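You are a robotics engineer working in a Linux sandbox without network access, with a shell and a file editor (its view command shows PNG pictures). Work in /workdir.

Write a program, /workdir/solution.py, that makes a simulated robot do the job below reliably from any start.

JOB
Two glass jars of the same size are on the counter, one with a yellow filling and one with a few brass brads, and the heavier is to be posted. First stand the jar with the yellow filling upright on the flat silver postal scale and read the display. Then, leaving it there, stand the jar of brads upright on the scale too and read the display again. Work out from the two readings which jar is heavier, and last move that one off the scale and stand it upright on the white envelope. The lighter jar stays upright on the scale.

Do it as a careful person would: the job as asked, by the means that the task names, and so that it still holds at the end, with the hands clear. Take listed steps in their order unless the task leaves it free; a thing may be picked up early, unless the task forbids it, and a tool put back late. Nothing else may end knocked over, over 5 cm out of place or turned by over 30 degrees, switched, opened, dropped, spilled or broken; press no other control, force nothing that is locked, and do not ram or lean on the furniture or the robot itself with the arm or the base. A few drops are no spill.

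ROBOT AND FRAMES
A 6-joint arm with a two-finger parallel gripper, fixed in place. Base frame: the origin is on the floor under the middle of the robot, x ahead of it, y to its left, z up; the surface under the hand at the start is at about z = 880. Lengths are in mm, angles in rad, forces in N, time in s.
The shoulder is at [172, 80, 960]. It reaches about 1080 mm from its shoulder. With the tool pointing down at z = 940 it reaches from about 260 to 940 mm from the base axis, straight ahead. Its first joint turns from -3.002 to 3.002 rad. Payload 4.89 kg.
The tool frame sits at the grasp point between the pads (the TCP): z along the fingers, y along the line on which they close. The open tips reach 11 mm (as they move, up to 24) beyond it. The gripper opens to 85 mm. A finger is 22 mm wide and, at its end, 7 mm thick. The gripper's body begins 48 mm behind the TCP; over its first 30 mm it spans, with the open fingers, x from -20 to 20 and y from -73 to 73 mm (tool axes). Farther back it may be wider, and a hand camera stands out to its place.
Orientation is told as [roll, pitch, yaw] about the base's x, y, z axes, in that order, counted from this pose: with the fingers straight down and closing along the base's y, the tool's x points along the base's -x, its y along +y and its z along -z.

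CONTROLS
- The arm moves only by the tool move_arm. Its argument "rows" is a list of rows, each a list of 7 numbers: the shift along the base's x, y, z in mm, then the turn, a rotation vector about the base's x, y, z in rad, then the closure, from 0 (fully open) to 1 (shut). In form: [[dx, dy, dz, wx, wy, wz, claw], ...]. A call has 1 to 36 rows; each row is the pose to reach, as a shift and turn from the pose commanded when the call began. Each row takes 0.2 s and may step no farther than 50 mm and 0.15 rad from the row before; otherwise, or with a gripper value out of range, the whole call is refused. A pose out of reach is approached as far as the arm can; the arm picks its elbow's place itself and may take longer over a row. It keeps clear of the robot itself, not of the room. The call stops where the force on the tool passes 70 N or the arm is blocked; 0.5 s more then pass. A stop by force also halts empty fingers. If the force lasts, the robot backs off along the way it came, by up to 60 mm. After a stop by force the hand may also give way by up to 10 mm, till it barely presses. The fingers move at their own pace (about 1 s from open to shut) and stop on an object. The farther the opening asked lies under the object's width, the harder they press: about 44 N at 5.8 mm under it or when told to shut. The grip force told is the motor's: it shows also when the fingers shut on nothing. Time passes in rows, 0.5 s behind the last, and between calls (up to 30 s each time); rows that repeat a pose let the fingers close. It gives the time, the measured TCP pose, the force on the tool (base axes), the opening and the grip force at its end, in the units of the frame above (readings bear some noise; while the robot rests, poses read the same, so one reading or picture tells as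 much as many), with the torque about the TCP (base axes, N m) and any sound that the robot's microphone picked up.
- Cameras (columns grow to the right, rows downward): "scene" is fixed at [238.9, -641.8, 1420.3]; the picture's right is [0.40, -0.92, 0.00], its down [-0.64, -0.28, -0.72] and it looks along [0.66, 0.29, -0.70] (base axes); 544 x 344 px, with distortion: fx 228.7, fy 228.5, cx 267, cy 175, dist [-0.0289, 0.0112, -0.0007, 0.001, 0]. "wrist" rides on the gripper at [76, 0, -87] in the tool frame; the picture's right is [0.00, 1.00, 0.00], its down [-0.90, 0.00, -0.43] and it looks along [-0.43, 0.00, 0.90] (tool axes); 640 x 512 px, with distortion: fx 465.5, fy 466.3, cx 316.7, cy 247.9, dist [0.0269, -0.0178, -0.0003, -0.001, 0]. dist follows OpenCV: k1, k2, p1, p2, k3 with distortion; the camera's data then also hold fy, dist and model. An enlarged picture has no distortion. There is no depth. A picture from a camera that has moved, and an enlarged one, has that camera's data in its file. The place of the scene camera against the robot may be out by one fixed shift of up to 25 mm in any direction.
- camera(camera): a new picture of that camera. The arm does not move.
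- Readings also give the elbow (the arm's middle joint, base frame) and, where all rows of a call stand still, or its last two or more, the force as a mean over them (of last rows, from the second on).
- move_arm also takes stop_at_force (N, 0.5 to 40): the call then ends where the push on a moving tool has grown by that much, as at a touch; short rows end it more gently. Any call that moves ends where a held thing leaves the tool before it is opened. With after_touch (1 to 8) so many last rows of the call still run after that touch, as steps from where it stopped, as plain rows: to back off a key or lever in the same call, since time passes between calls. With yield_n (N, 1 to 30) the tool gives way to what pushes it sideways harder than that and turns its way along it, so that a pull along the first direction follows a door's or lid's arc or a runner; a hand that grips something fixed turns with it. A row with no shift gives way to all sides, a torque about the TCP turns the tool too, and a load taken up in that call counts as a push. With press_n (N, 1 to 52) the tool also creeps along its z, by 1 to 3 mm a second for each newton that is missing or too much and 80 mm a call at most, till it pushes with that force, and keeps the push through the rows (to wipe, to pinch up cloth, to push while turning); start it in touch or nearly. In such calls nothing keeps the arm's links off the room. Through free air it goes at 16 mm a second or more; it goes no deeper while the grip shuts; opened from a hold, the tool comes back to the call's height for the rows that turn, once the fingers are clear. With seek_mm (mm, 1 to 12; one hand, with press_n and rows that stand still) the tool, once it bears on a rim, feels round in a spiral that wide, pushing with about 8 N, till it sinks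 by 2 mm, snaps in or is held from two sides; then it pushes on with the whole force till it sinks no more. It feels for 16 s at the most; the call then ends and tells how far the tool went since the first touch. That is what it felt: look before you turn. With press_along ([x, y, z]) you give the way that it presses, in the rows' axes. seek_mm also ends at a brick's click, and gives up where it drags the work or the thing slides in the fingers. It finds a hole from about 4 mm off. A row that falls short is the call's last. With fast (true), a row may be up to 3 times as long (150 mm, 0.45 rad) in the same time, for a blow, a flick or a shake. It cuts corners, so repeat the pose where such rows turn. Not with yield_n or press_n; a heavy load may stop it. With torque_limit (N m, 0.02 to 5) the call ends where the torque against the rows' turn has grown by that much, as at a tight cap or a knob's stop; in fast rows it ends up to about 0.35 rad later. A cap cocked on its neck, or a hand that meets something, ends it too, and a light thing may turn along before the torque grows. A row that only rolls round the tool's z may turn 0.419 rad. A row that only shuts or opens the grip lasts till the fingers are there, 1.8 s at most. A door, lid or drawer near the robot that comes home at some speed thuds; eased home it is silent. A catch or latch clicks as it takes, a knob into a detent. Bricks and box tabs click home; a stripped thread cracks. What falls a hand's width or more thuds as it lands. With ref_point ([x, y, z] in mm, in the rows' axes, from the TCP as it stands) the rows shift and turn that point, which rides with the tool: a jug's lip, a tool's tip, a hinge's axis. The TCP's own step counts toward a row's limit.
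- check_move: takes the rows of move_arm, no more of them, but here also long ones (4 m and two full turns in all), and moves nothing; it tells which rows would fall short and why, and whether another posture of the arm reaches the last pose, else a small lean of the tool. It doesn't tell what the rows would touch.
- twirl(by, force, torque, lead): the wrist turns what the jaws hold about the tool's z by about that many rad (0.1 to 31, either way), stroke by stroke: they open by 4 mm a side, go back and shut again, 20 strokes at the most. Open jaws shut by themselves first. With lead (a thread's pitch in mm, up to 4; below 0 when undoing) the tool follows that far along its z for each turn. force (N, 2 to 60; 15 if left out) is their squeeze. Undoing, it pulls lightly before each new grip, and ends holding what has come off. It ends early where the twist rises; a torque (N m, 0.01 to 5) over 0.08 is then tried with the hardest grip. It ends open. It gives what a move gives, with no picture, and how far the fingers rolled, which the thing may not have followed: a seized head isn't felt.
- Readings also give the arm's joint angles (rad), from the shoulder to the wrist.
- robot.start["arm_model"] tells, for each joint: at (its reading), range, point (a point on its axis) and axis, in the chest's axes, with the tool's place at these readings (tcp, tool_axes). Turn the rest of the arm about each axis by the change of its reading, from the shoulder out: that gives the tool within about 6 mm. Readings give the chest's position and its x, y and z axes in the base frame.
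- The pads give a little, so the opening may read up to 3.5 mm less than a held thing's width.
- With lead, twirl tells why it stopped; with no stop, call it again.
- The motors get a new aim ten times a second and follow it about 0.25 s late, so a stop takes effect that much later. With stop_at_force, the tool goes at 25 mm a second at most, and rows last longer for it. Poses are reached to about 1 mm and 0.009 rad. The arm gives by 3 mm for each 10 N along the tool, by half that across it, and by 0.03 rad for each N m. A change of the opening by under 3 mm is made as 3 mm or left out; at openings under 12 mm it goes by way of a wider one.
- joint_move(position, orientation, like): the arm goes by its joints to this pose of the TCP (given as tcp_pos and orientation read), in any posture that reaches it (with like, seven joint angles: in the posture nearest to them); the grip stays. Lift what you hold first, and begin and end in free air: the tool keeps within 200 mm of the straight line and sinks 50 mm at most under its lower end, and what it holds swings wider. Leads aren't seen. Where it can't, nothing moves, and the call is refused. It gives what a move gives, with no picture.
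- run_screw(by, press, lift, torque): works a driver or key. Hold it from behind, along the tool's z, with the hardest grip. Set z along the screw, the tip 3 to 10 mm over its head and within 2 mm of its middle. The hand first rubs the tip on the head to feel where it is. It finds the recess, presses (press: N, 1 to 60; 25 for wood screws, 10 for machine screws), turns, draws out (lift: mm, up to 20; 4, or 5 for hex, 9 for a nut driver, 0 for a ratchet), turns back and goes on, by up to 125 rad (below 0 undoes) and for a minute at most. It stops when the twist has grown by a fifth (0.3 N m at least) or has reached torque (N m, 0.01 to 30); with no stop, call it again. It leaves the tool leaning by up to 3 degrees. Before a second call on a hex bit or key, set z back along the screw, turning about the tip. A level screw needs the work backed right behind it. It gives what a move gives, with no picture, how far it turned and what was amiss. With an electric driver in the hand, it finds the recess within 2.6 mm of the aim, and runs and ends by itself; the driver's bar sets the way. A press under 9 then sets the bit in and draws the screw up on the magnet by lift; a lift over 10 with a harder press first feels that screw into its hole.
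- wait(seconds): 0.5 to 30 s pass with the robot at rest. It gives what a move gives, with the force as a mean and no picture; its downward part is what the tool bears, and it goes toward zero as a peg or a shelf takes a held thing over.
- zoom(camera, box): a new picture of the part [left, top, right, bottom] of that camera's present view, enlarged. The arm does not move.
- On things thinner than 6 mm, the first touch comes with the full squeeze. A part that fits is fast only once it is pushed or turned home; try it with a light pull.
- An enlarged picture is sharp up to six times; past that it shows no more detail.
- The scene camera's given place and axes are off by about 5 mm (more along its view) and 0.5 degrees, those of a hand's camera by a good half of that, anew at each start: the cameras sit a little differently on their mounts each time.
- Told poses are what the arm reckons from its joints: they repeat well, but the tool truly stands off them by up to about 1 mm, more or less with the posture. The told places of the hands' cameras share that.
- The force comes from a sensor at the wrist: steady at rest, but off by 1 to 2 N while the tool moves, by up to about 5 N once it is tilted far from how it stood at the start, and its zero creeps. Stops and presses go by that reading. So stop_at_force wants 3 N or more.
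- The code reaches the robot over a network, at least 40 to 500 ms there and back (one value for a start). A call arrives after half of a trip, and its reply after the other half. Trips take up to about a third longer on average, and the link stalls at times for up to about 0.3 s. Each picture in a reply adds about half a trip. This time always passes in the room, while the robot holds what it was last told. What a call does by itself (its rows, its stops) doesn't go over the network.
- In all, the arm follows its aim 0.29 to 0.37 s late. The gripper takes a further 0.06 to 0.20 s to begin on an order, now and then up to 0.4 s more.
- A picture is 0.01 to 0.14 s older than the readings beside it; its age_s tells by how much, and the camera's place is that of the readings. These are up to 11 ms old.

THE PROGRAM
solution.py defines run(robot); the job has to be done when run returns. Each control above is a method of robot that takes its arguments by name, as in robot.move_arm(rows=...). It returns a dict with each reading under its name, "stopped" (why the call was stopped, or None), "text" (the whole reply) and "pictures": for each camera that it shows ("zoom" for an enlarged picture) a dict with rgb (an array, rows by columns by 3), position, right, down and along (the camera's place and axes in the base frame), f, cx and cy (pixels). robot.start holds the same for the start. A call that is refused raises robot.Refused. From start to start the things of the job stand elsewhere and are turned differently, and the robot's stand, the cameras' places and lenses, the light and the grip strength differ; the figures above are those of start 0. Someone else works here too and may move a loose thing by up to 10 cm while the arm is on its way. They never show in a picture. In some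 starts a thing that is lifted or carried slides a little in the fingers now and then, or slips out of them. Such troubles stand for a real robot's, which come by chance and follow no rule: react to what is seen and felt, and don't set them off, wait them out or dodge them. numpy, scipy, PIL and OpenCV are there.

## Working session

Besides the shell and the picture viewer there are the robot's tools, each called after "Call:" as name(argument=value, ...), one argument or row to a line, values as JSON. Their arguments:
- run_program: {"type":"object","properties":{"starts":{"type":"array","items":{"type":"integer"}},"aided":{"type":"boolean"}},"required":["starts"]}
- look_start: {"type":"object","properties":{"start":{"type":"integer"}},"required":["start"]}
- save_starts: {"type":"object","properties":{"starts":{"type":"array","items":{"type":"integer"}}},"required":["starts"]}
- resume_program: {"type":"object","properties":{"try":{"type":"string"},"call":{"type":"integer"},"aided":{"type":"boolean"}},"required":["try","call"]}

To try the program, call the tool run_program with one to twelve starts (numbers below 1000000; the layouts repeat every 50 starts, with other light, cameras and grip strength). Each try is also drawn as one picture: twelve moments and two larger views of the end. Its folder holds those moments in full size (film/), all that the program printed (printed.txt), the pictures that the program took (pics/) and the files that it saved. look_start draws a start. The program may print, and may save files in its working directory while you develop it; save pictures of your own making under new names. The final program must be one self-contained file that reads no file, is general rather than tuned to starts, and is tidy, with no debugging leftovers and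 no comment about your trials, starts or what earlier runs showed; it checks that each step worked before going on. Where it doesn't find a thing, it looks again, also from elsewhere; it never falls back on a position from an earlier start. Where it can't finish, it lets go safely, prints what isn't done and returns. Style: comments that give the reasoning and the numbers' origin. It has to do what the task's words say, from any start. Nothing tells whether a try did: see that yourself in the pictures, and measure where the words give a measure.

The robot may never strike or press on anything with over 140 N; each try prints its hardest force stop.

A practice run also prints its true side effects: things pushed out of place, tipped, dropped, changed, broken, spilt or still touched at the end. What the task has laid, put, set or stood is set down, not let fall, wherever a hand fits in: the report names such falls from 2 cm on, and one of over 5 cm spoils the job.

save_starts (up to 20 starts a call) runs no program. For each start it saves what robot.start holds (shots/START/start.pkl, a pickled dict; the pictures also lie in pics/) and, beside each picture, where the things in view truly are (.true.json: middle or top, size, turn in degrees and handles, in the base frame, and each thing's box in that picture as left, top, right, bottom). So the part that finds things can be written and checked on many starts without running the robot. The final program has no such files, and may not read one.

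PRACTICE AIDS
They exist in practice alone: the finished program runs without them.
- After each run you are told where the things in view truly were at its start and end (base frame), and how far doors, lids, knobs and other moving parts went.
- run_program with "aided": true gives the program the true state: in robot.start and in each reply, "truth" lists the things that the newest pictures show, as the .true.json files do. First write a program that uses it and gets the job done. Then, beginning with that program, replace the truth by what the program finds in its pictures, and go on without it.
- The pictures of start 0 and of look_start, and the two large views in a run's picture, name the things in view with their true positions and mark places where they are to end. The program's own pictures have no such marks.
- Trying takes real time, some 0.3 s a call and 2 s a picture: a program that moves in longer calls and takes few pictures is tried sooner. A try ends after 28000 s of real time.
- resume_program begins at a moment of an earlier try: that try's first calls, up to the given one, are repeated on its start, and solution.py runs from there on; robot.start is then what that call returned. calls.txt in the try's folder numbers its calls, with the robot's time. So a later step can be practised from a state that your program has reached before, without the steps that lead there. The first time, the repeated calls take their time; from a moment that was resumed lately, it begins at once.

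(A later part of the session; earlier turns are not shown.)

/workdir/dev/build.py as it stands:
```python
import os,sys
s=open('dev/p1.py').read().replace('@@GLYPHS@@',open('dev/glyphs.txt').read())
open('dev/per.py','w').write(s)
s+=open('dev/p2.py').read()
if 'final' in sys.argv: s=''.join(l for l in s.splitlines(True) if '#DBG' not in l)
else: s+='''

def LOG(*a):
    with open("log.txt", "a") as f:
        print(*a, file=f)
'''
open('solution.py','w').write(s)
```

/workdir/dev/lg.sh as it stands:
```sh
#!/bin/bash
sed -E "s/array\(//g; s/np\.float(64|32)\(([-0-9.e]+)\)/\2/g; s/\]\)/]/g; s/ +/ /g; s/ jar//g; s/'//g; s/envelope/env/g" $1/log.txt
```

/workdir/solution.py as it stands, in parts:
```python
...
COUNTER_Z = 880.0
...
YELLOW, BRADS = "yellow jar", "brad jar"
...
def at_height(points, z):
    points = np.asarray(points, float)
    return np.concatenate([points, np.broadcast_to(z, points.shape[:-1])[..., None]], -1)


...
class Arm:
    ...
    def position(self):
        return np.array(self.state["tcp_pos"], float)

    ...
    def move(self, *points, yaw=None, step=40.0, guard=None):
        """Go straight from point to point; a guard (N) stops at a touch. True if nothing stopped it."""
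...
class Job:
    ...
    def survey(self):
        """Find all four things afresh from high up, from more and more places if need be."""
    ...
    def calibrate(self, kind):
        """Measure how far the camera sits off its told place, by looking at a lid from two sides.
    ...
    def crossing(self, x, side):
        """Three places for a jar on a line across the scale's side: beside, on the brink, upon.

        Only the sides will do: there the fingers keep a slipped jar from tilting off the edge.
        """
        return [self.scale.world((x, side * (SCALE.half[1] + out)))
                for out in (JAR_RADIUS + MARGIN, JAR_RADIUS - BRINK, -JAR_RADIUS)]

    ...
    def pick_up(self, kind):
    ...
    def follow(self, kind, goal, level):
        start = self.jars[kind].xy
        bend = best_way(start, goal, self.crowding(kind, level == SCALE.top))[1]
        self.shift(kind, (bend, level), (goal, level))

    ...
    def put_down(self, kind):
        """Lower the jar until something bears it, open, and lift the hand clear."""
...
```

Call:
run_program(
  starts=[18,24,25,26,27,28,30,32],
)

```text
start 18: the program ran to its end; ended at 217 s after 115 calls; force stops 0; side effects: none; picture: runs/014_start18/film.png
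truly, at the start (base frame, mm): bell jar middle [600.0, -460.0, 921.0], turned 90.0 degrees; postal scale pan top [638.0, -295.0, 898.0], turned -90.0 degrees; brad jar middle [470.0, -460.0, 921.0], turned 90.0 degrees; envelope middle [467.0, -615.0, 881.0], turned 35.0 degrees; bag sealer arm middle [675.0, -40.0, 1027.0], turned to -0.0 degrees (shut 0.0, open 24.0); card sleeve middle [470.0, -100.0, 883.0], turned -180.0 degrees; bag sealer middle [700.0, -103.0, 924.0], turned -90.0 degrees; price labeller print button middle [534.0, 78.0, 923.0], slid to -0.0 (shut 0.0, open 3.0); price labeller six dollar button middle [498.0, 72.0, 923.0], slid to -0.0 (shut 0.0, open 3.0); price labeller five dollar button middle [498.0, 104.0, 923.0], slid to -0.0 (shut 0.0, open 3.0); postal scale middle [620.0, -295.0, 889.0], turned -90.0 degrees; price labeller middle [550.0, 153.0, 925.0], turned -90.0 degrees; price labeller four dollar button middle [498.0, 136.0, 923.0], slid to -0.0 (shut 0.0, open 3.0); postal scale tare button middle [534.0, -350.0, 899.0], slid to -0.0 (shut 0.0, open 2.0); price labeller three dollar button middle [498.0, 168.0, 923.0], slid to -0.0 (shut 0.0, open 3.0); lid middle [600.0, -460.0, 959.0], turned 90.0 degrees
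truly, at the end (base frame, mm): bell jar middle [674.0, -276.0, 939.0], turned 90.0 degrees; postal scale pan top [638.0, -295.0, 898.0], turned -90.0 degrees; brad jar middle [470.0, -615.0, 924.0], turned 87.0 degrees; envelope middle [467.0, -615.0, 881.0], turned 35.0 degrees; lid middle [674.0, -276.0, 977.0], turned 90.0 degrees; bag sealer arm middle [675.0, -40.0, 1027.0], turned to -0.0 degrees (shut 0.0, open 24.0); postal scale tare button middle [534.0, -350.0, 899.0], slid to -0.0 (shut 0.0, open 2.0); postal scale middle [620.0, -295.0, 889.0], turned -90.0 degrees; pencil sharpener middle [840.0, -350.0, 934.0], turned -90.0 degrees; wax pellet middle [706.0, -441.0, 888.0], turned 55.0 degrees; wax pellet middle [706.0, -465.0, 888.0], turned 108.0 degrees; wax pellet middle [734.0, -441.0, 888.0], turned 55.0 degrees; coloured pencil middle [862.0, -202.0, 957.0], turned 174.0 degrees; wax pellet middle [734.0, -465.0, 888.0], turned 117.0 degrees; wax pellet middle [706.0, -489.0, 888.0], turned 51.0 degrees; wax dish middle [720.0, -465.0, 886.0], turned -90.0 degrees
truly, parts that move: bag sealer arm turns from 0 (shut) to 24 (open) degrees: -0 at the start, -0 to -0 on the way, -0 at the end; price labeller print button slides from 0 (shut) to 3 (open) mm: -0 at the start, -0 to -0 on the way, -0 at the end; price labeller six dollar button slides from 0 (shut) to 3 (open) mm: -0 at the start, -0 to -0 on the way, -0 at the end; price labeller five dollar button slides from 0 (shut) to 3 (open) mm: -0 at the start, -0 to -0 on the way, -0 at the end; price labeller four dollar button slides from 0 (shut) to 3 (open) mm: -0 at the start, -0 to -0 on the way, -0 at the end; postal scale tare button slides from 0 (shut) to 2 (open) mm: -0 at the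 start, -0 to -0 on the way, -0 at the end; price labeller three dollar button slides from 0 (shut) to 3 (open) mm: -0 at the start, -0 to -0 on the way, -0 at the end; badge press lever turns from 0 (shut) to 55 (open) degrees: -0 at the start, -0 to -0 on the way, -0 at the end
The display read 170 g, then 347 g: the yellow jar weighs 170 g, the brad jar 177 g.
Once more: the brad jar slipped or met something.
Done: the brad jar stands on the envelope and the yellow jar on the scale.

start 24: the program ran to its end; ended at 222 s after 113 calls; force stops 0; side effects: none; picture: runs/014_start24/film.png
truly, at the start (base frame, mm): bell jar middle [550.0, -510.0, 921.0], turned 90.0 degrees; postal scale pan top [588.0, -345.0, 898.0], turned -90.0 degrees; brad jar middle [420.0, -510.0, 921.0], turned 90.0 degrees; envelope middle [484.0, -692.0, 881.0], turned -96.0 degrees; bag sealer arm middle [625.0, -90.0, 1027.0], turned to -0.0 degrees (shut 0.0, open 24.0); card sleeve middle [420.0, -150.0, 883.0], turned -180.0 degrees; bag sealer middle [650.0, -153.0, 924.0], turned -90.0 degrees; postal scale middle [570.0, -345.0, 889.0], turned -90.0 degrees; postal scale tare button middle [484.0, -400.0, 899.0], slid to -0.0 (shut 0.0, open 2.0); price labeller six dollar button middle [448.0, 22.0, 923.0], slid to -0.0 (shut 0.0, open 3.0); price labeller print button middle [484.0, 28.0, 923.0], slid to -0.0 (shut 0.0, open 3.0); price labeller five dollar button middle [448.0, 54.0, 923.0], slid to -0.0 (shut 0.0, open 3.0); lid middle [550.0, -510.0, 959.0], turned 90.0 degrees; lid middle [420.0, -510.0, 959.0], turned 90.0 degrees; coloured pencil middle [812.0, -252.0, 957.0], turned 174.0 degrees; price labeller middle [500.0, 103.0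, 925.0], turned -90.0 degrees
truly, at the end (base frame, mm): bell jar middle [624.0, -328.0, 939.0], turned 94.0 degrees; postal scale pan top [588.0, -345.0, 898.0], turned -90.0 degrees; brad jar middle [484.0, -691.0, 924.0], turned 102.0 degrees; envelope middle [484.0, -692.0, 881.0], turned -96.0 degrees; lid middle [624.0, -328.0, 977.0], turned 94.0 degrees; bag sealer arm middle [625.0, -90.0, 1027.0], turned to -0.0 degrees (shut 0.0, open 24.0); postal scale tare button middle [484.0, -400.0, 899.0], slid to -0.0 (shut 0.0, open 2.0); postal scale middle [570.0, -345.0, 889.0], turned -90.0 degrees; wax pellet middle [656.0, -491.0, 888.0], turned 55.0 degrees; pencil sharpener middle [790.0, -400.0, 934.0], turned -90.0 degrees; wax pellet middle [656.0, -515.0, 888.0], turned 108.0 degrees; wax pellet middle [684.0, -491.0, 888.0], turned 55.0 degrees; coloured pencil middle [812.0, -252.0, 957.0], turned 174.0 degrees; wax pellet middle [684.0, -515.0, 888.0], turned 117.0 degrees; wax pellet middle [656.0, -539.0, 888.0], turned 51.0 degrees; wax dish middle [670.0, -515.0, 886.0], turned -90.0 degrees
truly, parts that move: bag sealer arm turns from 0 (shut) to 24 (open) degrees: -0 at the start, -0 to -0 on the way, -0 at the end; postal scale tare button slides from 0 (shut) to 2 (open) mm: -0 at the start, -0 to -0 on the way, -0 at the end; price labeller six dollar button slides from 0 (shut) to 3 (open) mm: -0 at the start, -0 to -0 on the way, -0 at the end; price labeller print button slides from 0 (shut) to 3 (open) mm: -0 at the start, -0 to -0 on the way, -0 at the end; price labeller five dollar button slides from 0 (shut) to 3 (open) mm: -0 at the start, -0 to -0 on the way, -0 at the end; badge press lever turns from 0 (shut) to 55 (open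) degrees: -0 at the start, -0 to -0 on the way, -0 at the end; wax warmer power switch slides from 0 (shut) to 14 (open) mm: 0 at the start, 0 to 0 on the way, 0 at the end; shavings tray slides from 0 (shut) to 60 (open) mm: 0 at the start, 0 to 0 on the way, 0 at the end
The display read 170 g, then 347 g: the yellow jar weighs 170 g, the brad jar 177 g.
Once more: the brad jar slipped or met something.
Done: the brad jar stands on the envelope and the yellow jar on the scale.

start 25: the program ran to its end; ended at 202 s after 113 calls; force stops 0; side effects: none; picture: runs/014_start25/film.png
truly, at the start (base frame, mm): bell jar middle [550.0, -460.0, 921.0], turned 90.0 degrees; postal scale pan top [588.0, -295.0, 898.0], turned -90.0 degrees; brad jar middle [420.0, -460.0, 921.0], turned 90.0 degrees; envelope middle [531.0, -618.0, 881.0], turned 167.0 degrees; bag sealer arm middle [625.0, -40.0, 1027.0], turned to -0.0 degrees (shut 0.0, open 24.0); bag sealer middle [650.0, -103.0, 924.0], turned -90.0 degrees; price labeller print button middle [484.0, 78.0, 923.0], slid to -0.0 (shut 0.0, open 3.0); price labeller middle [500.0, 153.0, 925.0], turned -90.0 degrees; price labeller power switch middle [488.0, 167.0, 926.0], slid to 0.0 (shut 0.0, open 14.0); card sleeve middle [420.0, -100.0, 883.0], turned -180.0 degrees; coloured pencil middle [812.0, -202.0, 957.0], turned 174.0 degrees; postal scale middle [570.0, -295.0, 889.0], turned -90.0 degrees; price labeller cord middle [789.0, 109.0, 900.0]; coloured pencil middle [846.0, -198.0, 957.0], turned 54.0 degrees; bag sealer plug middle [938.0, -50.0, 1030.0], turned -90.0 degrees; coloured pencil middle [832.0, -229.0, 958.0], turned -66.0 degrees
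truly, at the end (base frame, mm): bell jar middle [623.0, -279.0, 939.0], turned 90.0 degrees; postal scale pan top [588.0, -295.0, 898.0], turned -90.0 degrees; brad jar middle [533.0, -621.0, 924.0], turned 91.0 degrees; envelope middle [531.0, -618.0, 881.0], turned 167.0 degrees; lid middle [623.0, -279.0, 977.0], turned 90.0 degrees; postal scale tare button middle [484.0, -350.0, 899.0], slid to -0.0 (shut 0.0, open 2.0); bag sealer arm middle [625.0, -40.0, 1027.0], turned to -0.0 degrees (shut 0.0, open 24.0); postal scale middle [570.0, -295.0, 889.0], turned -90.0 degrees; wax pellet middle [656.0, -441.0, 888.0], turned 55.0 degrees; pencil sharpener middle [790.0, -350.0, 934.0], turned -90.0 degrees; lid middle [533.0, -621.0, 961.0], turned 91.0 degrees; wax pellet middle [656.0, -465.0, 888.0], turned 108.0 degrees; wax pellet middle [684.0, -441.0, 888.0], turned 55.0 degrees; coloured pencil middle [812.0, -202.0, 957.0], turned 174.0 degrees; wax pellet middle [684.0, -465.0, 888.0], turned 117.0 degrees; wax pellet middle [656.0, -489.0, 888.0], turned 51.0 degrees
truly, parts that move: bag sealer arm turns from 0 (shut) to 24 (open) degrees: -0 at the start, -0 to -0 on the way, -0 at the end; price labeller print button slides from 0 (shut) to 3 (open) mm: -0 at the start, -0 to -0 on the way, -0 at the end; price labeller power switch slides from 0 (shut) to 14 (open) mm: 0 at the start, 0 to 0 on the way, 0 at the end; postal scale tare button slides from 0 (shut) to 2 (open) mm: -0 at the start, -0 to -0 on the way, -0 at the end; wax warmer power switch slides from 0 (shut) to 14 (open) mm: 0 at the start, 0 to 0 on the way, 0 at the end; shavings tray slides from 0 (shut) to 60 (open) mm: 0 at the start, 0 to 0 on the way, 0 at the end; badge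 press ram slides from 0 (shut) to 29 (open) mm: -0 at the start, -0 to -0 on the way, -0 at the end; badge die tray slides from 0 (shut) to 125 (open) mm: 0 at the start, 0 to 0 on the way, 0 at the end
Once more: the brad jar slipped or met something.
The display read 170 g, then 347 g: the yellow jar weighs 170 g, the brad jar 177 g.
Done: the brad jar stands on the envelope and the yellow jar on the scale.

start 26: the program ran to its end; ended at 190 s after 99 calls; force stops 0; side effects: none; picture: runs/014_start26/film.png
truly, at the start (base frame, mm): bell jar middle [500.0, -460.0, 921.0], turned 90.0 degrees; postal scale pan top [538.0, -295.0, 898.0], turned -90.0 degrees; brad jar middle [370.0, -460.0, 921.0], turned 90.0 degrees; envelope middle [477.0, -604.0, 881.0], turned -27.0 degrees; bag sealer arm middle [575.0, -40.0, 1027.0], turned to -0.0 degrees (shut 0.0, open 24.0); postal scale middle [520.0, -295.0, 889.0], turned -90.0 degrees; lid middle [500.0, -460.0, 959.0], turned 90.0 degrees; postal scale tare button middle [434.0, -350.0, 899.0], slid to -0.0 (shut 0.0, open 2.0); coloured pencil middle [762.0, -202.0, 957.0], turned 174.0 degrees; bag sealer middle [600.0, -104.0, 924.0], turned -90.0 degrees; coloured pencil middle [782.0, -229.0, 958.0], turned -66.0 degrees; pencil sharpener middle [740.0, -350.0, 934.0], turned -90.0 degrees; coloured pencil middle [796.0, -198.0, 957.0], turned 54.0 degrees; lid middle [370.0, -460.0, 959.0], turned 90.0 degrees; shavings tray middle [728.0, -350.0, 900.0], slid to 0.0 (shut 0.0, open 60.0); wax pellet middle [606.0, -441.0, 888.0], turned 55.0 degrees
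truly, at the end (base frame, mm): bell jar middle [573.0, -278.0, 939.0], turned 90.0 degrees; postal scale pan top [538.0, -295.0, 898.0], turned -90.0 degrees; brad jar middle [477.0, -605.0, 924.0], turned 105.0 degrees; envelope middle [477.0, -604.0, 881.0], turned -27.0 degrees; lid middle [573.0, -278.0, 977.0], turned 90.0 degrees; postal scale tare button middle [434.0, -350.0, 899.0], slid to -0.0 (shut 0.0, open 2.0); bag sealer arm middle [575.0, -40.0, 1027.0], turned to -0.0 degrees (shut 0.0, open 24.0); postal scale middle [520.0, -295.0, 889.0], turned -90.0 degrees; lid middle [477.0, -605.0, 961.0], turned 105.0 degrees; wax pellet middle [606.0, -441.0, 888.0], turned 55.0 degrees; pencil sharpener middle [740.0, -350.0, 934.0], turned -90.0 degrees; wax pellet middle [606.0, -465.0, 888.0], turned 108.0 degrees; wax pellet middle [634.0, -441.0, 888.0], turned 55.0 degrees; coloured pencil middle [762.0, -202.0, 957.0], turned 174.0 degrees; wax pellet middle [634.0, -465.0, 888.0], turned 117.0 degrees; wax pellet middle [606.0, -489.0, 888.0], turned 51.0 degrees
truly, parts that move: bag sealer arm turns from 0 (shut) to 24 (open) degrees: -0 at the start, -0 to -0 on the way, -0 at the end; postal scale tare button slides from 0 (shut) to 2 (open) mm: -0 at the start, -0 to -0 on the way, -0 at the end; shavings tray slides from 0 (shut) to 60 (open) mm: 0 at the start, 0 to 0 on the way, 0 at the end; badge press lever turns from 0 (shut) to 55 (open) degrees: -0 at the start, -0 to -0 on the way, -0 at the end; wax warmer power switch slides from 0 (shut) to 14 (open) mm: 0 at the start, 0 to 0 on the way, 0 at the end; badge press ram slides from 0 (shut) to 29 (open) mm: -0 at the start, -0 to -0 on the way, -0 at the end; badge die tray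 slides from 0 (shut) to 125 (open) mm: 0 at the start, 0 to 0 on the way, 0 at the end
The display read 170 g, then 347 g: the yellow jar weighs 170 g, the brad jar 177 g.
Done: the brad jar stands on the envelope and the yellow jar on the scale.

start 27: the program ran to its end; ended at 192 s after 94 calls; force stops 0; side effects: none; picture: runs/014_start27/film.png
truly, at the start (base frame, mm): bell jar middle [600.0, -510.0, 921.0], turned 90.0 degrees; postal scale pan top [638.0, -345.0, 898.0], turned -90.0 degrees; brad jar middle [470.0, -510.0, 921.0], turned 90.0 degrees; envelope middle [571.0, -665.0, 881.0], turned -79.0 degrees; lid middle [470.0, -510.0, 959.0], turned 90.0 degrees
truly, at the end (base frame, mm): bell jar middle [672.0, -329.0, 939.0], turned 90.0 degrees; postal scale pan top [638.0, -345.0, 898.0], turned -90.0 degrees; brad jar middle [571.0, -667.0, 924.0], turned 91.0 degrees; envelope middle [571.0, -665.0, 881.0], turned -79.0 degrees; lid middle [672.0, -329.0, 977.0], turned 90.0 degrees; postal scale tare button middle [534.0, -400.0, 899.0], slid to -0.0 (shut 0.0, open 2.0); bag sealer arm middle [675.0, -90.0, 1027.0], turned to -0.0 degrees (shut 0.0, open 24.0); postal scale middle [620.0, -345.0, 889.0], turned -90.0 degrees; wax pellet middle [706.0, -491.0, 888.0], turned 55.0 degrees; pencil sharpener middle [840.0, -400.0, 934.0], turned -90.0 degrees; lid middle [571.0, -667.0, 961.0], turned 91.0 degrees; wax pellet middle [706.0, -515.0, 888.0], turned 108.0 degrees; wax pellet middle [734.0, -491.0, 888.0], turned 55.0 degrees; coloured pencil middle [862.0, -252.0, 957.0], turned 174.0 degrees; wax pellet middle [734.0, -515.0, 888.0], turned 117.0 degrees; wax pellet middle [706.0, -539.0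, 888.0], turned 51.0 degrees
truly, parts that move: bag sealer arm turns from 0 (shut) to 24 (open) degrees: -0 at the start, -0 to -0 on the way, -0 at the end; postal scale tare button slides from 0 (shut) to 2 (open) mm: -0 at the start, -0 to -0 on the way, -0 at the end; wax warmer power switch slides from 0 (shut) to 14 (open) mm: 0 at the start, 0 to 0 on the way, 0 at the end; shavings tray slides from 0 (shut) to 60 (open) mm: 0 at the start, 0 to 0 on the way, 0 at the end; counter badge drawer slides from 0 (shut) to 330 (open) mm: 0 at the start, 0 to 0 on the way, 0 at the end
The display read 170 g, then 347 g: the yellow jar weighs 170 g, the brad jar 177 g.
Done: the brad jar stands on the envelope and the yellow jar on the scale.

start 28: the program ran to its end; ended at 223 s after 125 calls; force stops 0; side effects: none; picture: runs/014_start28/film.png
truly, at the start (base frame, mm): bell jar middle [600.0, -460.0, 921.0], turned 90.0 degrees; postal scale pan top [638.0, -295.0, 898.0], turned -90.0 degrees; brad jar middle [470.0, -460.0, 921.0], turned 90.0 degrees; envelope middle [597.0, -637.0, 881.0], turned -63.0 degrees; lid middle [470.0, -460.0, 959.0], turned 90.0 degrees; brass brad middle [457.0, -457.0, 892.0], turned -77.0 degrees; brass brad middle [466.0, -447.0, 892.0], turned 1.0 degrees; brass brad middle [461.0, -470.0, 892.0], turned 28.0 degrees; brass brad middle [470.0, -460.0, 892.0], turned 76.0 degrees; brass brad middle [479.0, -450.0, 892.0], turned -56.0 degrees; brass brad middle [475.0, -473.0, 892.0], turned 47.0 degrees; brass brad middle [483.0, -462.0, 892.0], turned 61.0 degrees; postal scale tare button middle [534.0, -350.0, 899.0], slid to -0.0 (shut 0.0, open 2.0); lid middle [600.0, -460.0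, 959.0], turned 90.0 degrees; card sleeve middle [470.0, -100.0, 883.0], turned -180.0 degrees; postal scale middle [620.0, -295.0, 889.0], turned -90.0 degrees
truly, at the end (base frame, mm): bell jar middle [673.0, -267.0, 939.0], turned 89.0 degrees; postal scale pan top [638.0, -288.0, 898.0], turned -89.0 degrees; brad jar middle [598.0, -635.0, 924.0], turned 93.0 degrees; envelope middle [597.0, -637.0, 881.0], turned -63.0 degrees; lid middle [673.0, -267.0, 977.0], turned 89.0 degrees; bag sealer arm middle [675.0, -40.0, 1027.0], turned to -0.0 degrees (shut 0.0, open 24.0); postal scale tare button middle [535.0, -344.0, 899.0], slid to -0.0 (shut 0.0, open 2.0); postal scale middle [620.0, -288.0, 889.0], turned -89.0 degrees; pencil sharpener middle [840.0, -350.0, 934.0], turned -90.0 degrees; wax pellet middle [706.0, -441.0, 888.0], turned 55.0 degrees; coloured pencil middle [862.0, -202.0, 957.0], turned 174.0 degrees; wax pellet middle [706.0, -465.0, 888.0], turned 108.0 degrees; wax pellet middle [734.0, -441.0, 888.0], turned 55.0 degrees; coloured pencil middle [882.0, -229.0, 958.0], turned -66.0 degrees
truly, parts that move: postal scale tare button slides from 0 (shut) to 2 (open) mm: -0 at the start, -0 to -0 on the way, -0 at the end; bag sealer arm turns from 0 (shut) to 24 (open) degrees: -0 at the start, -0 to -0 on the way, -0 at the end; badge press lever turns from 0 (shut) to 55 (open) degrees: -0 at the start, -0 to -0 on the way, -0 at the end; wax warmer power switch slides from 0 (shut) to 14 (open) mm: 0 at the start, 0 to 0 on the way, 0 at the end; shavings tray slides from 0 (shut) to 60 (open) mm: 0 at the start, 0 to 0 on the way, 0 at the end; badge press ram slides from 0 (shut) to 29 (open) mm: -0 at the start, -0 to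 -0 on the way, -0 at the end; badge die tray slides from 0 (shut) to 125 (open) mm: 0 at the start, 0 to 0 on the way, 0 at the end
Once more: the yellow jar slipped or met something.
Once more: the brad jar slipped or met something.
The display read 170 g, then 347 g: the yellow jar weighs 170 g, the brad jar 177 g.
Done: the brad jar stands on the envelope and the yellow jar on the scale.

start 30: the program ran to its end; ended at 190 s after 98 calls; force stops 0; side effects: none; picture: runs/014_start30/film.png
truly, at the start (base frame, mm): bell jar middle [600.0, -460.0, 921.0], turned 90.0 degrees; postal scale pan top [638.0, -295.0, 898.0], turned -90.0 degrees; brad jar middle [470.0, -460.0, 921.0], turned 90.0 degrees; envelope middle [540.0, -632.0, 881.0], turned 165.0 degrees; lid middle [470.0, -460.0, 959.0], turned 90.0 degrees; brass brad middle [457.0, -458.0, 892.0], turned -77.0 degrees; brass brad middle [461.0, -470.0, 892.0], turned 28.0 degrees; brass brad middle [465.0, -447.0, 892.0], turned 1.0 degrees; brass brad middle [470.0, -460.0, 892.0], turned 76.0 degrees; brass brad middle [475.0, -473.0, 892.0], turned 47.0 degrees; brass brad middle [479.0, -450.0, 892.0], turned -56.0 degrees; brass brad middle [483.0, -462.0, 892.0], turned 61.0 degrees; postal scale tare button middle [534.0, -350.0, 899.0], slid to -0.0 (shut 0.0, open 2.0); lid middle [600.0, -460.0, 959.0], turned 90.0 degrees
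truly, at the end (base frame, mm): bell jar middle [670.0, -278.0, 939.0], turned 95.0 degrees; postal scale pan top [638.0, -295.0, 898.0], turned -90.0 degrees; brad jar middle [538.0, -634.0, 924.0], turned 90.0 degrees; envelope middle [540.0, -632.0, 881.0], turned 165.0 degrees; lid middle [670.0, -278.0, 977.0], turned 95.0 degrees; postal scale tare button middle [534.0, -350.0, 899.0], slid to -0.0 (shut 0.0, open 2.0); bag sealer arm middle [675.0, -40.0, 1027.0], turned to -0.0 degrees (shut 0.0, open 24.0); postal scale middle [620.0, -295.0, 889.0], turned -90.0 degrees; wax pellet middle [706.0, -441.0, 888.0], turned 55.0 degrees; pencil sharpener middle [840.0, -350.0, 934.0], turned -90.0 degrees; wax pellet middle [706.0, -465.0, 888.0], turned 108.0 degrees; wax pellet middle [734.0, -441.0, 888.0], turned 55.0 degrees; coloured pencil middle [862.0, -202.0, 957.0], turned 174.0 degrees; wax pellet middle [734.0, -465.0, 888.0], turned 117.0 degrees; wax pellet middle [706.0, -489.0, 888.0], turned 51.0 degrees; wax dish middle [720.0, -465.0, 886.0], turned -90.0 degrees
truly, parts that move: postal scale tare button slides from 0 (shut) to 2 (open) mm: -0 at the start, -0 to -0 on the way, -0 at the end; bag sealer arm turns from 0 (shut) to 24 (open) degrees: -0 at the start, -0 to -0 on the way, -0 at the end; wax warmer power switch slides from 0 (shut) to 14 (open) mm: 0 at the start, 0 to 0 on the way, 0 at the end; badge press lever turns from 0 (shut) to 55 (open) degrees: -0 at the start, -0 to -0 on the way, -0 at the end; shavings tray slides from 0 (shut) to 60 (open) mm: 0 at the start, 0 to 0 on the way, 0 at the end; badge die tray slides from 0 (shut) to 125 (open) mm: 0 at the start, 0 to 0 on the way, 0 at the end; counter badge drawer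 slides from 0 (shut) to 330 (open) mm: 0 at the start, 0 to 0 on the way, 0 at the end
The display read 170 g, then 347 g: the yellow jar weighs 170 g, the brad jar 177 g.
Done: the brad jar stands on the envelope and the yellow jar on the scale.

start 32: the program ran to its end; ended at 197 s after 100 calls; force stops 0; side effects: none; picture: runs/014_start32/film.png
truly, at the start (base frame, mm): bell jar middle [600.0, -460.0, 921.0], turned 90.0 degrees; postal scale pan top [638.0, -295.0, 898.0], turned -90.0 degrees; brad jar middle [470.0, -460.0, 921.0], turned 90.0 degrees; envelope middle [474.0, -625.0, 881.0], turned 62.0 degrees; card sleeve middle [470.0, -100.0, 883.0], turned -180.0 degrees; bag sealer arm middle [675.0, -40.0, 1027.0], turned to -0.0 degrees (shut 0.0, open 24.0); postal scale tare button middle [534.0, -350.0, 899.0], slid to -0.0 (shut 0.0, open 2.0); postal scale middle [620.0, -295.0, 889.0], turned -90.0 degrees; price labeller six dollar button middle [498.0, 72.0, 923.0], slid to -0.0 (shut 0.0, open 3.0); price labeller print button middle [534.0, 78.0, 923.0], slid to -0.0 (shut 0.0, open 3.0); lid middle [470.0, -460.0, 959.0], turned 90.0 degrees; bag sealer middle [700.0, -103.0, 924.0], turned -90.0 degrees; price labeller five dollar button middle [498.0, 104.0, 923.0], slid to -0.0 (shut 0.0, open 3.0); lid middle [600.0, -460.0, 959.0], turned 90.0 degrees; price labeller four dollar button middle [498.0, 136.0, 923.0], slid to -0.0 (shut 0.0, open 3.0); price labeller middle [550.0, 153.0, 925.0], turned -90.0 degrees
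truly, at the end (base frame, mm): bell jar middle [674.0, -275.0, 939.0], turned 90.0 degrees; postal scale pan top [638.0, -295.0, 898.0], turned -90.0 degrees; brad jar middle [474.0, -624.0, 924.0], turned 90.0 degrees; envelope middle [474.0, -625.0, 881.0], turned 62.0 degrees; lid middle [674.0, -275.0, 977.0], turned 90.0 degrees; bag sealer arm middle [675.0, -40.0, 1027.0], turned to -0.0 degrees (shut 0.0, open 24.0); postal scale tare button middle [534.0, -350.0, 899.0], slid to -0.0 (shut 0.0, open 2.0); postal scale middle [620.0, -295.0, 889.0], turned -90.0 degrees; wax pellet middle [706.0, -441.0, 888.0], turned 55.0 degrees; pencil sharpener middle [840.0, -350.0, 934.0], turned -90.0 degrees; wax pellet middle [706.0, -465.0, 888.0], turned 108.0 degrees; wax pellet middle [734.0, -441.0, 888.0], turned 55.0 degrees; coloured pencil middle [862.0, -202.0, 957.0], turned 174.0 degrees; wax pellet middle [734.0, -465.0, 888.0], turned 117.0 degrees; wax pellet middle [706.0, -489.0, 888.0], turned 51.0 degrees; wax dish middle [720.0, -465.0, 886.0], turned -90.0 degrees
truly, parts that move: bag sealer arm turns from 0 (shut) to 24 (open) degrees: -0 at the start, -0 to -0 on the way, -0 at the end; postal scale tare button slides from 0 (shut) to 2 (open) mm: -0 at the start, -0 to -0 on the way, -0 at the end; price labeller six dollar button slides from 0 (shut) to 3 (open) mm: -0 at the start, -0 to -0 on the way, -0 at the end; price labeller print button slides from 0 (shut) to 3 (open) mm: -0 at the start, -0 to -0 on the way, -0 at the end; price labeller five dollar button slides from 0 (shut) to 3 (open) mm: -0 at the start, -0 to -0 on the way, -0 at the end; price labeller four dollar button slides from 0 (shut) to 3 (open) mm: -0 at the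 start, -0 to -0 on the way, -0 at the end; badge press lever turns from 0 (shut) to 55 (open) degrees: -0 at the start, -0 to -0 on the way, -0 at the end; wax warmer power switch slides from 0 (shut) to 14 (open) mm: 0 at the start, 0 to 0 on the way, 0 at the end
The display read 170 g, then 347 g: the yellow jar weighs 170 g, the brad jar 177 g.
Done: the brad jar stands on the envelope and the yellow jar on the scale.
```

```bash
cd /workdir; bash dev/lg.sh runs/014_start28 | cut -c1-200 | sed -n 1,36p; for s in 18 24 25; do echo == $s; bash dev/lg.sh runs/014_start$s | grep -B4 -A1 SETBACK | cut -c1-160; done
```

```text
survey 4.8 [ 548.8 -298.3 1289.5] [(scale, [ 624.2, -292.9], 0.0, 1.0, 1.0)] [([ 604.6, -458.7], 880.0, yellow, 0.91), ([ 474.5, -458.8], 880.0, brad, 0.61)]
survey 7.5 [ 443. -423.3 1290.5] [(scale, [ 624.2, -292.9], 0.0, 1.0, 1.0), (env, [ 601.3, -635.7], 0.48, 0.83, 1.0)] [([ 604.5, -458. ], 880.0, yellow, 0.93), ([ 474. , -458.5], 880.0, brad, 0.85)]
sight 12.3 yellow [ 604.5 -458. ] [([ 603.7, -458.9], 880.0, yellow, 0.83, 25.4)]
sight 15.9 yellow [ 603.7 -458.9] [([ 599.7, -463.3], 880.0, yellow, 0.87, 25.6)]
camera error [ 3.6 -0.1 1.1] [[ 6.03455146e+02, -4.58844849e+02, 4.68134208e-01], [ 599.71883787, -462.29265238, 1.67184185]]
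survey 21.8 [ 516. -458.8 1289.4] [(scale, [ 619.6, -292.7], -0.0, 0.91, 1.0), (env, [ 597.2, -635.1], 0.48, 1.0, 1.0)] [([ 600.2, -457.8], 880.0, yellow, 0.92), ([ 467.7, -458.1], 880.0, None, 0.89)]
sight 26.3 yellow [ 600.2 -457.8] [([ 599.7, -458.8], 880.0, yellow, 0.84, 25.2)]
shift 34.5 [ 600.3 -459.1 939. ] 1.53 59.6 
shift 38.2 [ 630.5 -416. 940.5] 1.31 59.6 
confirm 0.08 1.0 [0. 0.1] 0.01 -0.0
shift 40.4 [ 632.2 -404.6 961.3] -2.63 50.7 stopped in row 2: the held thing left th
EDGE 3.143891543506726 [ 632.2 -404.6 961.3] [ 632.1986863 -415.74389147] 50.7
lower [ 631.8 -416. 961.4] -0.6 stopped in row 3: the force on the tool changed by
SETBACK the yellow slipped or met something
survey 49.9 [ 513. -460.2 1289.3] [(scale, [ 619.4, -286.1], 0.01, 0.9, 0.98), (env, [ 597. , -635.3], 0.48, 1.0, 1.0)] [([ 631.3, -413.7], 880.0, yellow, 0.92), ([ 468. , -458.3], 880.0, None, 0.87)]
sight 54.8 yellow [ 631.3 -413.7] [([ 631.2, -414.5], 880.0, yellow, 0.84, 25.3)]
shift 62.9 [ 630.9 -414.7 939.6] 1.42 59.6 
shift 65.0 [ 633. -409.5 940.1] 1.31 59.6 
confirm 0.08 1.0 [-0. 0.7] 0.017 -0.0
shift 69.8 [ 632.3 -340.4 958.1] 1.03 59.6 
confirm 0.08 1.0 [ 0. -0.1] -0.001 0.0
shift 74.5 [ 672.5 -267.1 958. ] 1.25 59.6 
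lower [ 672.7 -267.3 950.6] -0.8 stopped in row 6: the force on the tool changed by
survey 83.6 [ 515.4 -458.3 1289.6] [(scale, [ 619.1, -286.4], 0.01, 0.9, 0.95), (env, [ 596.8, -635.2], 0.48, 1.0, 1.0)] [([ 469.4, -458.3], 880.0, None, 0.88), ([ 672.1, -265.2], 898.0, yellow, 0.5)]
read 170
read 170
survey 94.7 [ 515.3 -459.4 1290.6] [(scale, [ 619.4, -285.6], 0.01, 0.9, 0.95), (env, [ 597.1, -634.7], 0.48, 1.0, 1.0)] []
survey 97.8 [ 583. -264.7 1290.4] [(scale, [ 619.4, -285.6], 0.01, 0.9, 0.95), (env, [ 597.1, -634.7], 0.48, 1.0, 1.0)] [([ 673.4, -264.4], 898.0, yellow, 0.73)]
survey 100.6 [ 378.6 -458.3 1290.2] [(scale, [ 619.4, -285.6], 0.01, 0.9, 0.95), (env, [ 597.1, -634.7], 0.48, 1.0, 1.0)] [([ 470.2, -458. ], 880.0, brad, 0.92)]
sight 104.6 brad [ 470.2 -458. ] [([ 470.2, -459.1], 880.0, brad, 0.92, 25.3)]
shift 112.7 [ 470.2 -458.9 940.2] 1.64 59.6 
shift 119.9 [ 597.2 -409. 940.2] -0.71 59.6 
lower [ 597.2 -409. 940.2] -0.2 stopped in row 3: the force on the tool changed by
SETBACK the brad slipped or met something
survey 127.3 [ 515.6 -458.4 1289.3] [(scale, [ 619.6, -286. ], 0.01, 0.9, 0.94), (env, [ 597.1, -635.1], 0.48, 1.0, 1.0)] [([ 594.7, -406.6], 880.0, brad, 0.82)]
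survey 130.2 [ 583.1 -264.1 1290.3] [(scale, [ 619.6, -286. ], 0.01, 0.9, 0.94), (env, [ 597.1, -635.1], 0.48, 1.0, 1.0)] [([ 595.1, -406.8], 880.0, brad, 0.86), ([ 673.5, -264.7], 898.0, yellow, 0.73
== 18
shift 146.8 [ 598.8 -349.8 958.1] 1.82 59.5 
shift 150.0 [ 599.9 -398.1 958.6] -1.84 59.5 stopped in row 5: the force on the tool 
EDGE 11.467205447482769 [ 599.9 -398.1 958.6] [ 599.75098045 -349.56743423] 59.5
lower [ 600. -350.5 959. ] -0.9 stopped in row 3: the force on the tool changed by
SETBACK the brad slipped or met something
survey 161.4 [ 457.2 -454.9 1289.8] [(scale, [ 622.6, -294.6], 0.0, 0.86, 0.99), (env, [ 470.9, -615.3], -0.97, 1.0, 0.98)] [([ 599.7, -349.7], 898.0, brad, 0.7
== 24
sight 143.4 brad [ 554.7 -362. ] [([ 626.5, -327.2], 898.0, yellow, 0.86, 25.6), ([ 554.2, -362.6], 898.0, brad, 0.72, 25.4)]
shift 152.2 [ 553.9 -362.8 958. ] 1.11 59.2 
shift 155.6 [ 547.7 -399.7 958.3] -1.16 58.8 
lower [ 547.7 -399.8 958.3] -0.3 stopped in row 3: the force on the tool changed by
SETBACK the brad slipped or met something
survey 164.2 [ 438.5 -518.1 1290.6] [(scale, [ 572.4, -344.1], -0.0, 0.89, 1.0), (env, [ 485.6, -691.2], -0.11, 1.0, 1.0)] [([ 548.7, -399.6], 898.0, brad, 0.7)
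== 25
sight 78.5 brad [ 420.9 -462.2] [([ 420.4, -460.5], 880.0, brad, 0.94, 25.0)]
shift 86.8 [ 420.8 -460.5 939.8] 0.17 59.8 
shift 93.2 [ 536.6 -424.1 939.7] -0.11 59.8 stopped in row 6: the force on the tool 
lower [ 536.6 -424.3 939.8] -0.6 stopped in row 3: the force on the tool changed by
SETBACK the brad slipped or met something
survey 100.8 [ 460.9 -460.6 1289.5] [(scale, [ 570.2, -298. ], 0.0, 0.92, 1.0), (env, [ 532.7, -621.4], 1.35, 1.0, 1.0)] [([ 537.1, -426.5], 880.0, brad, 0.86)]
```

```bash
cd /workdir; for r in runs/01[1-4]*; do grep -h "^lower" $r/log.txt; done | sed -E 's/\[ */[/' | awk '{gsub(/\]/,""); print $4}' | sort -n | awk '{printf "%s ", $1}'; echo; echo; cat runs/01[1-4]*/log.txt | grep ^confirm | awk '{print $NF}' | sort -n | awk '$1>0.001{printf "%.2f ", $1}'; echo
cat > dev/x_push.py <<'E'


def run(robot):
    job = Job(robot); arm = job.arm
    job.survey(); job.calibrate(YELLOW); job.survey(); job.pick_up(YELLOW)
    beside, _, upon = job.crossing(0, -1)
    job.follow(YELLOW, beside, COUNTER_Z)
    for g in (5, 4, 3.5, 3):
        p = arm.position; f0 = arm.state["mean force"]
        ok = arm.move(p + (0, 20 if g == 5 else 12, 0), step=25, guard=g)
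        print(g, ok, (arm.position - p).round(1), f0, arm.state.get("mean force"), arm.state["ft_force"], arm.state["stopped"])
        arm.move(arm.position - (0, 3, 0))
        arm.move(arm.position, guard=5)
    arm.move(at_height(beside, arm.position[2]))
    job.put_down(YELLOW)
E
python dev/build.py; cat dev/x_push.py >> solution.py
```

```text
933.4 933.7 933.7 933.9 934.2 934.3 934.3 934.3 934.4 934.4 934.4 934.5 934.6 934.6 934.6 934.6 934.6 934.7 934.7 934.8 934.9 934.9 935. 935. 935.2 935.4 935.5 935.9 936.1 937.2 937.4 937.6 939.8 939.8 940.2 940.3 940.8 943.1 949.4 949.6 949.7 949.8 949.9 949.9 950. 950.1 950.1 950.1 950.2 950.2 950.2 950.2 950.2 950.3 950.3 950.3 950.3 950.4 950.4 950.5 950.5 950.5 950.5 950.5 950.6 950.6 950.7 950.7 950.7 950.7 950.7 950.7 950.7 950.8 950.9 951.1 951.2 951.2 951.3 951.3 951.3 951.8 951.8 951.9 952. 952.4 952.6 952.9 953. 953.2 953.8 954. 954.3 958.2 958.3 958.4 958.6 958.9 959. 960.7 961.4 

0.06 0.07 0.57 0.57 0.66 0.68 0.69 0.69 0.73 0.73 0.74 0.74 0.74 0.74 0.76 0.76 0.76 0.77 0.77 0.77 0.78 0.79 0.80 0.81 0.81 0.81 0.84 0.86 0.86 0.88 0.88 0.90 0.91 0.92 0.93 0.94 0.94 0.97 0.97 1.00 1.00 1.00 1.01 1.03 1.06 1.06 1.06 1.08 1.08 1.08 1.11 1.16 
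```

Call:
run_program(
  starts=[27],
  aided=true,
)

```text
start 27: the program ran to its end; ended at 69 s after 36 calls; force stops 0; side effects: none; picture: runs/015_start27/film.png
truly, at the start (base frame, mm): bell jar middle [600.0, -510.0, 921.0], turned 90.0 degrees; postal scale pan top [638.0, -345.0, 898.0], turned -90.0 degrees; brad jar middle [470.0, -510.0, 921.0], turned 90.0 degrees; envelope middle [571.0, -665.0, 881.0], turned -79.0 degrees; lid middle [470.0, -510.0, 959.0], turned 90.0 degrees
truly, at the end (base frame, mm): bell jar middle [619.0, -471.0, 921.0], turned 90.0 degrees; postal scale pan top [638.0, -335.0, 898.0], turned -90.0 degrees; brad jar middle [470.0, -510.0, 921.0], turned 90.0 degrees; envelope middle [571.0, -665.0, 881.0], turned -79.0 degrees; lid middle [619.0, -471.0, 959.0], turned 90.0 degrees; wax pellet middle [706.0, -491.0, 888.0], turned 55.0 degrees; lid middle [470.0, -510.0, 959.0], turned 90.0 degrees; wax pellet middle [706.0, -515.0, 888.0], turned 108.0 degrees; postal scale tare button middle [534.0, -389.0, 899.0], slid to -0.0 (shut 0.0, open 2.0); wax pellet middle [706.0, -539.0, 888.0], turned 51.0 degrees; wax pellet middle [734.0, -491.0, 888.0], turned 55.0 degrees; wax dish middle [720.0, -515.0, 886.0], turned -90.0 degrees; wax pellet middle [734.0, -515.0, 888.0], turned 117.0 degrees; postal scale middle [620.0, -335.0, 889.0], turned -90.0 degrees; wax pellet middle [734.0, -539.0, 888.0], turned 55.0 degrees; wax warmer power switch middle [714.0, -611.0, 902.0], slid to 0.0 (shut 0.0, open 14.0)
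truly, parts that move: bag sealer arm turns from 0 (shut) to 24 (open) degrees: -0 at the start, -0 to -0 on the way, -0 at the end; postal scale tare button slides from 0 (shut) to 2 (open) mm: -0 at the start, -0 to -0 on the way, -0 at the end; wax warmer power switch slides from 0 (shut) to 14 (open) mm: 0 at the start, 0 to 0 on the way, 0 at the end
5 False [-0.6 16.7  0.5] [0.05, -0.68, -0.93] [-0.12, -3.32, -1.16] [0.4, -0.9, -1.1] stopped in row 3: the force on the tool changed by as much as was asked; the commanded pose now lies on the row's line, as far along as the tool got
4 False [-0.9  7.2  0.7] [0.02, 0.14, -1.21] [0.8, -7.08, -2.2] [0.7, -1.9, -0.8] stopped in row 3: the force on the tool changed by as much as was asked; the commanded pose now lies on the row's line, as far along as the tool got
3.5 False [-0.2  2.6  1. ] [0.06, -0.29, -1.02] None [0.1, -0.1, -1.6] stopped in row 2: the force on the tool changed by as much as was asked; the commanded pose now lies on the row's line, as far along as the tool got
3 False [-0.2  2.7 -0.3] [0.65, 0.15, -1.1] None [0.3, -0.1, -0.3] stopped in row 1: the force on the tool changed by as much as was asked; the commanded pose now lies on the row's line, as far along as the tool got
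```

```bash
cd /workdir; grep -B1 -E "^confirm.* 0\.0[0-9]+$" runs/01[1-4]*/log.txt | cut -c1-170; echo; for r in runs/014*; do grep -B1 ^confirm $r/log.txt | grep -v '^--' | paste - - | awk -v r=$r '{print r, $4,$5,$6,$7, $NF}'; done | sed -n 1,16p
```

```text
runs/013_start15/log.txt-shift 95.4 [ 544.5 -370.1  940.1] 1.31 59.6 
runs/013_start15/log.txt:confirm 0.07 1.0 [0.  3.3] -0.008 0.06406212
--
runs/014_start25/log.txt-shift 119.1 [ 546.5 -421.6  939.8] 0.71 59.5 
runs/014_start25/log.txt:confirm 0.08 1.0 [-0.   3.3] 0.002 0.07489979

runs/014_start18 622.7 -417.2 939.9] 0.62 -0.0
runs/014_start18 624.1 -350.5 958. ] 0.0
runs/014_start18 599.6 -416.9 939.9] 2.11 0.9987313
runs/014_start18 599.6 -350.3 958. ] 0.7327789
runs/014_start24 583.8 -467. 939.6] 1.04 0.0
runs/014_start24 584. -399.9 958.3] 0.98 0.0
runs/014_start24 548.5 -466.8 939.9] 1.07 0.90530217
runs/014_start24 548.3 -399.4 958.2] 1.18 0.8028988
runs/014_start25 571. -420.9 940.1] 0.67 -0.0
runs/014_start25 570.5 -353.5 958.3] 1.17 0.0
runs/014_start25 546.5 -421.6 939.8] 0.71 0.07489979
runs/014_start25 546.9 -352.8 958.5] 0.78 0.6856011
runs/014_start26 531.2 -419.7 939.7] 1.29 0.0
runs/014_start26 531.9 -351.4 957.7] 0.77 0.0
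runs/014_start26 495.9 -418.6 940.2] 1.28 0.7397624
runs/014_start26 495.7 -351.2 958.5] 1.25 0.73934484
```

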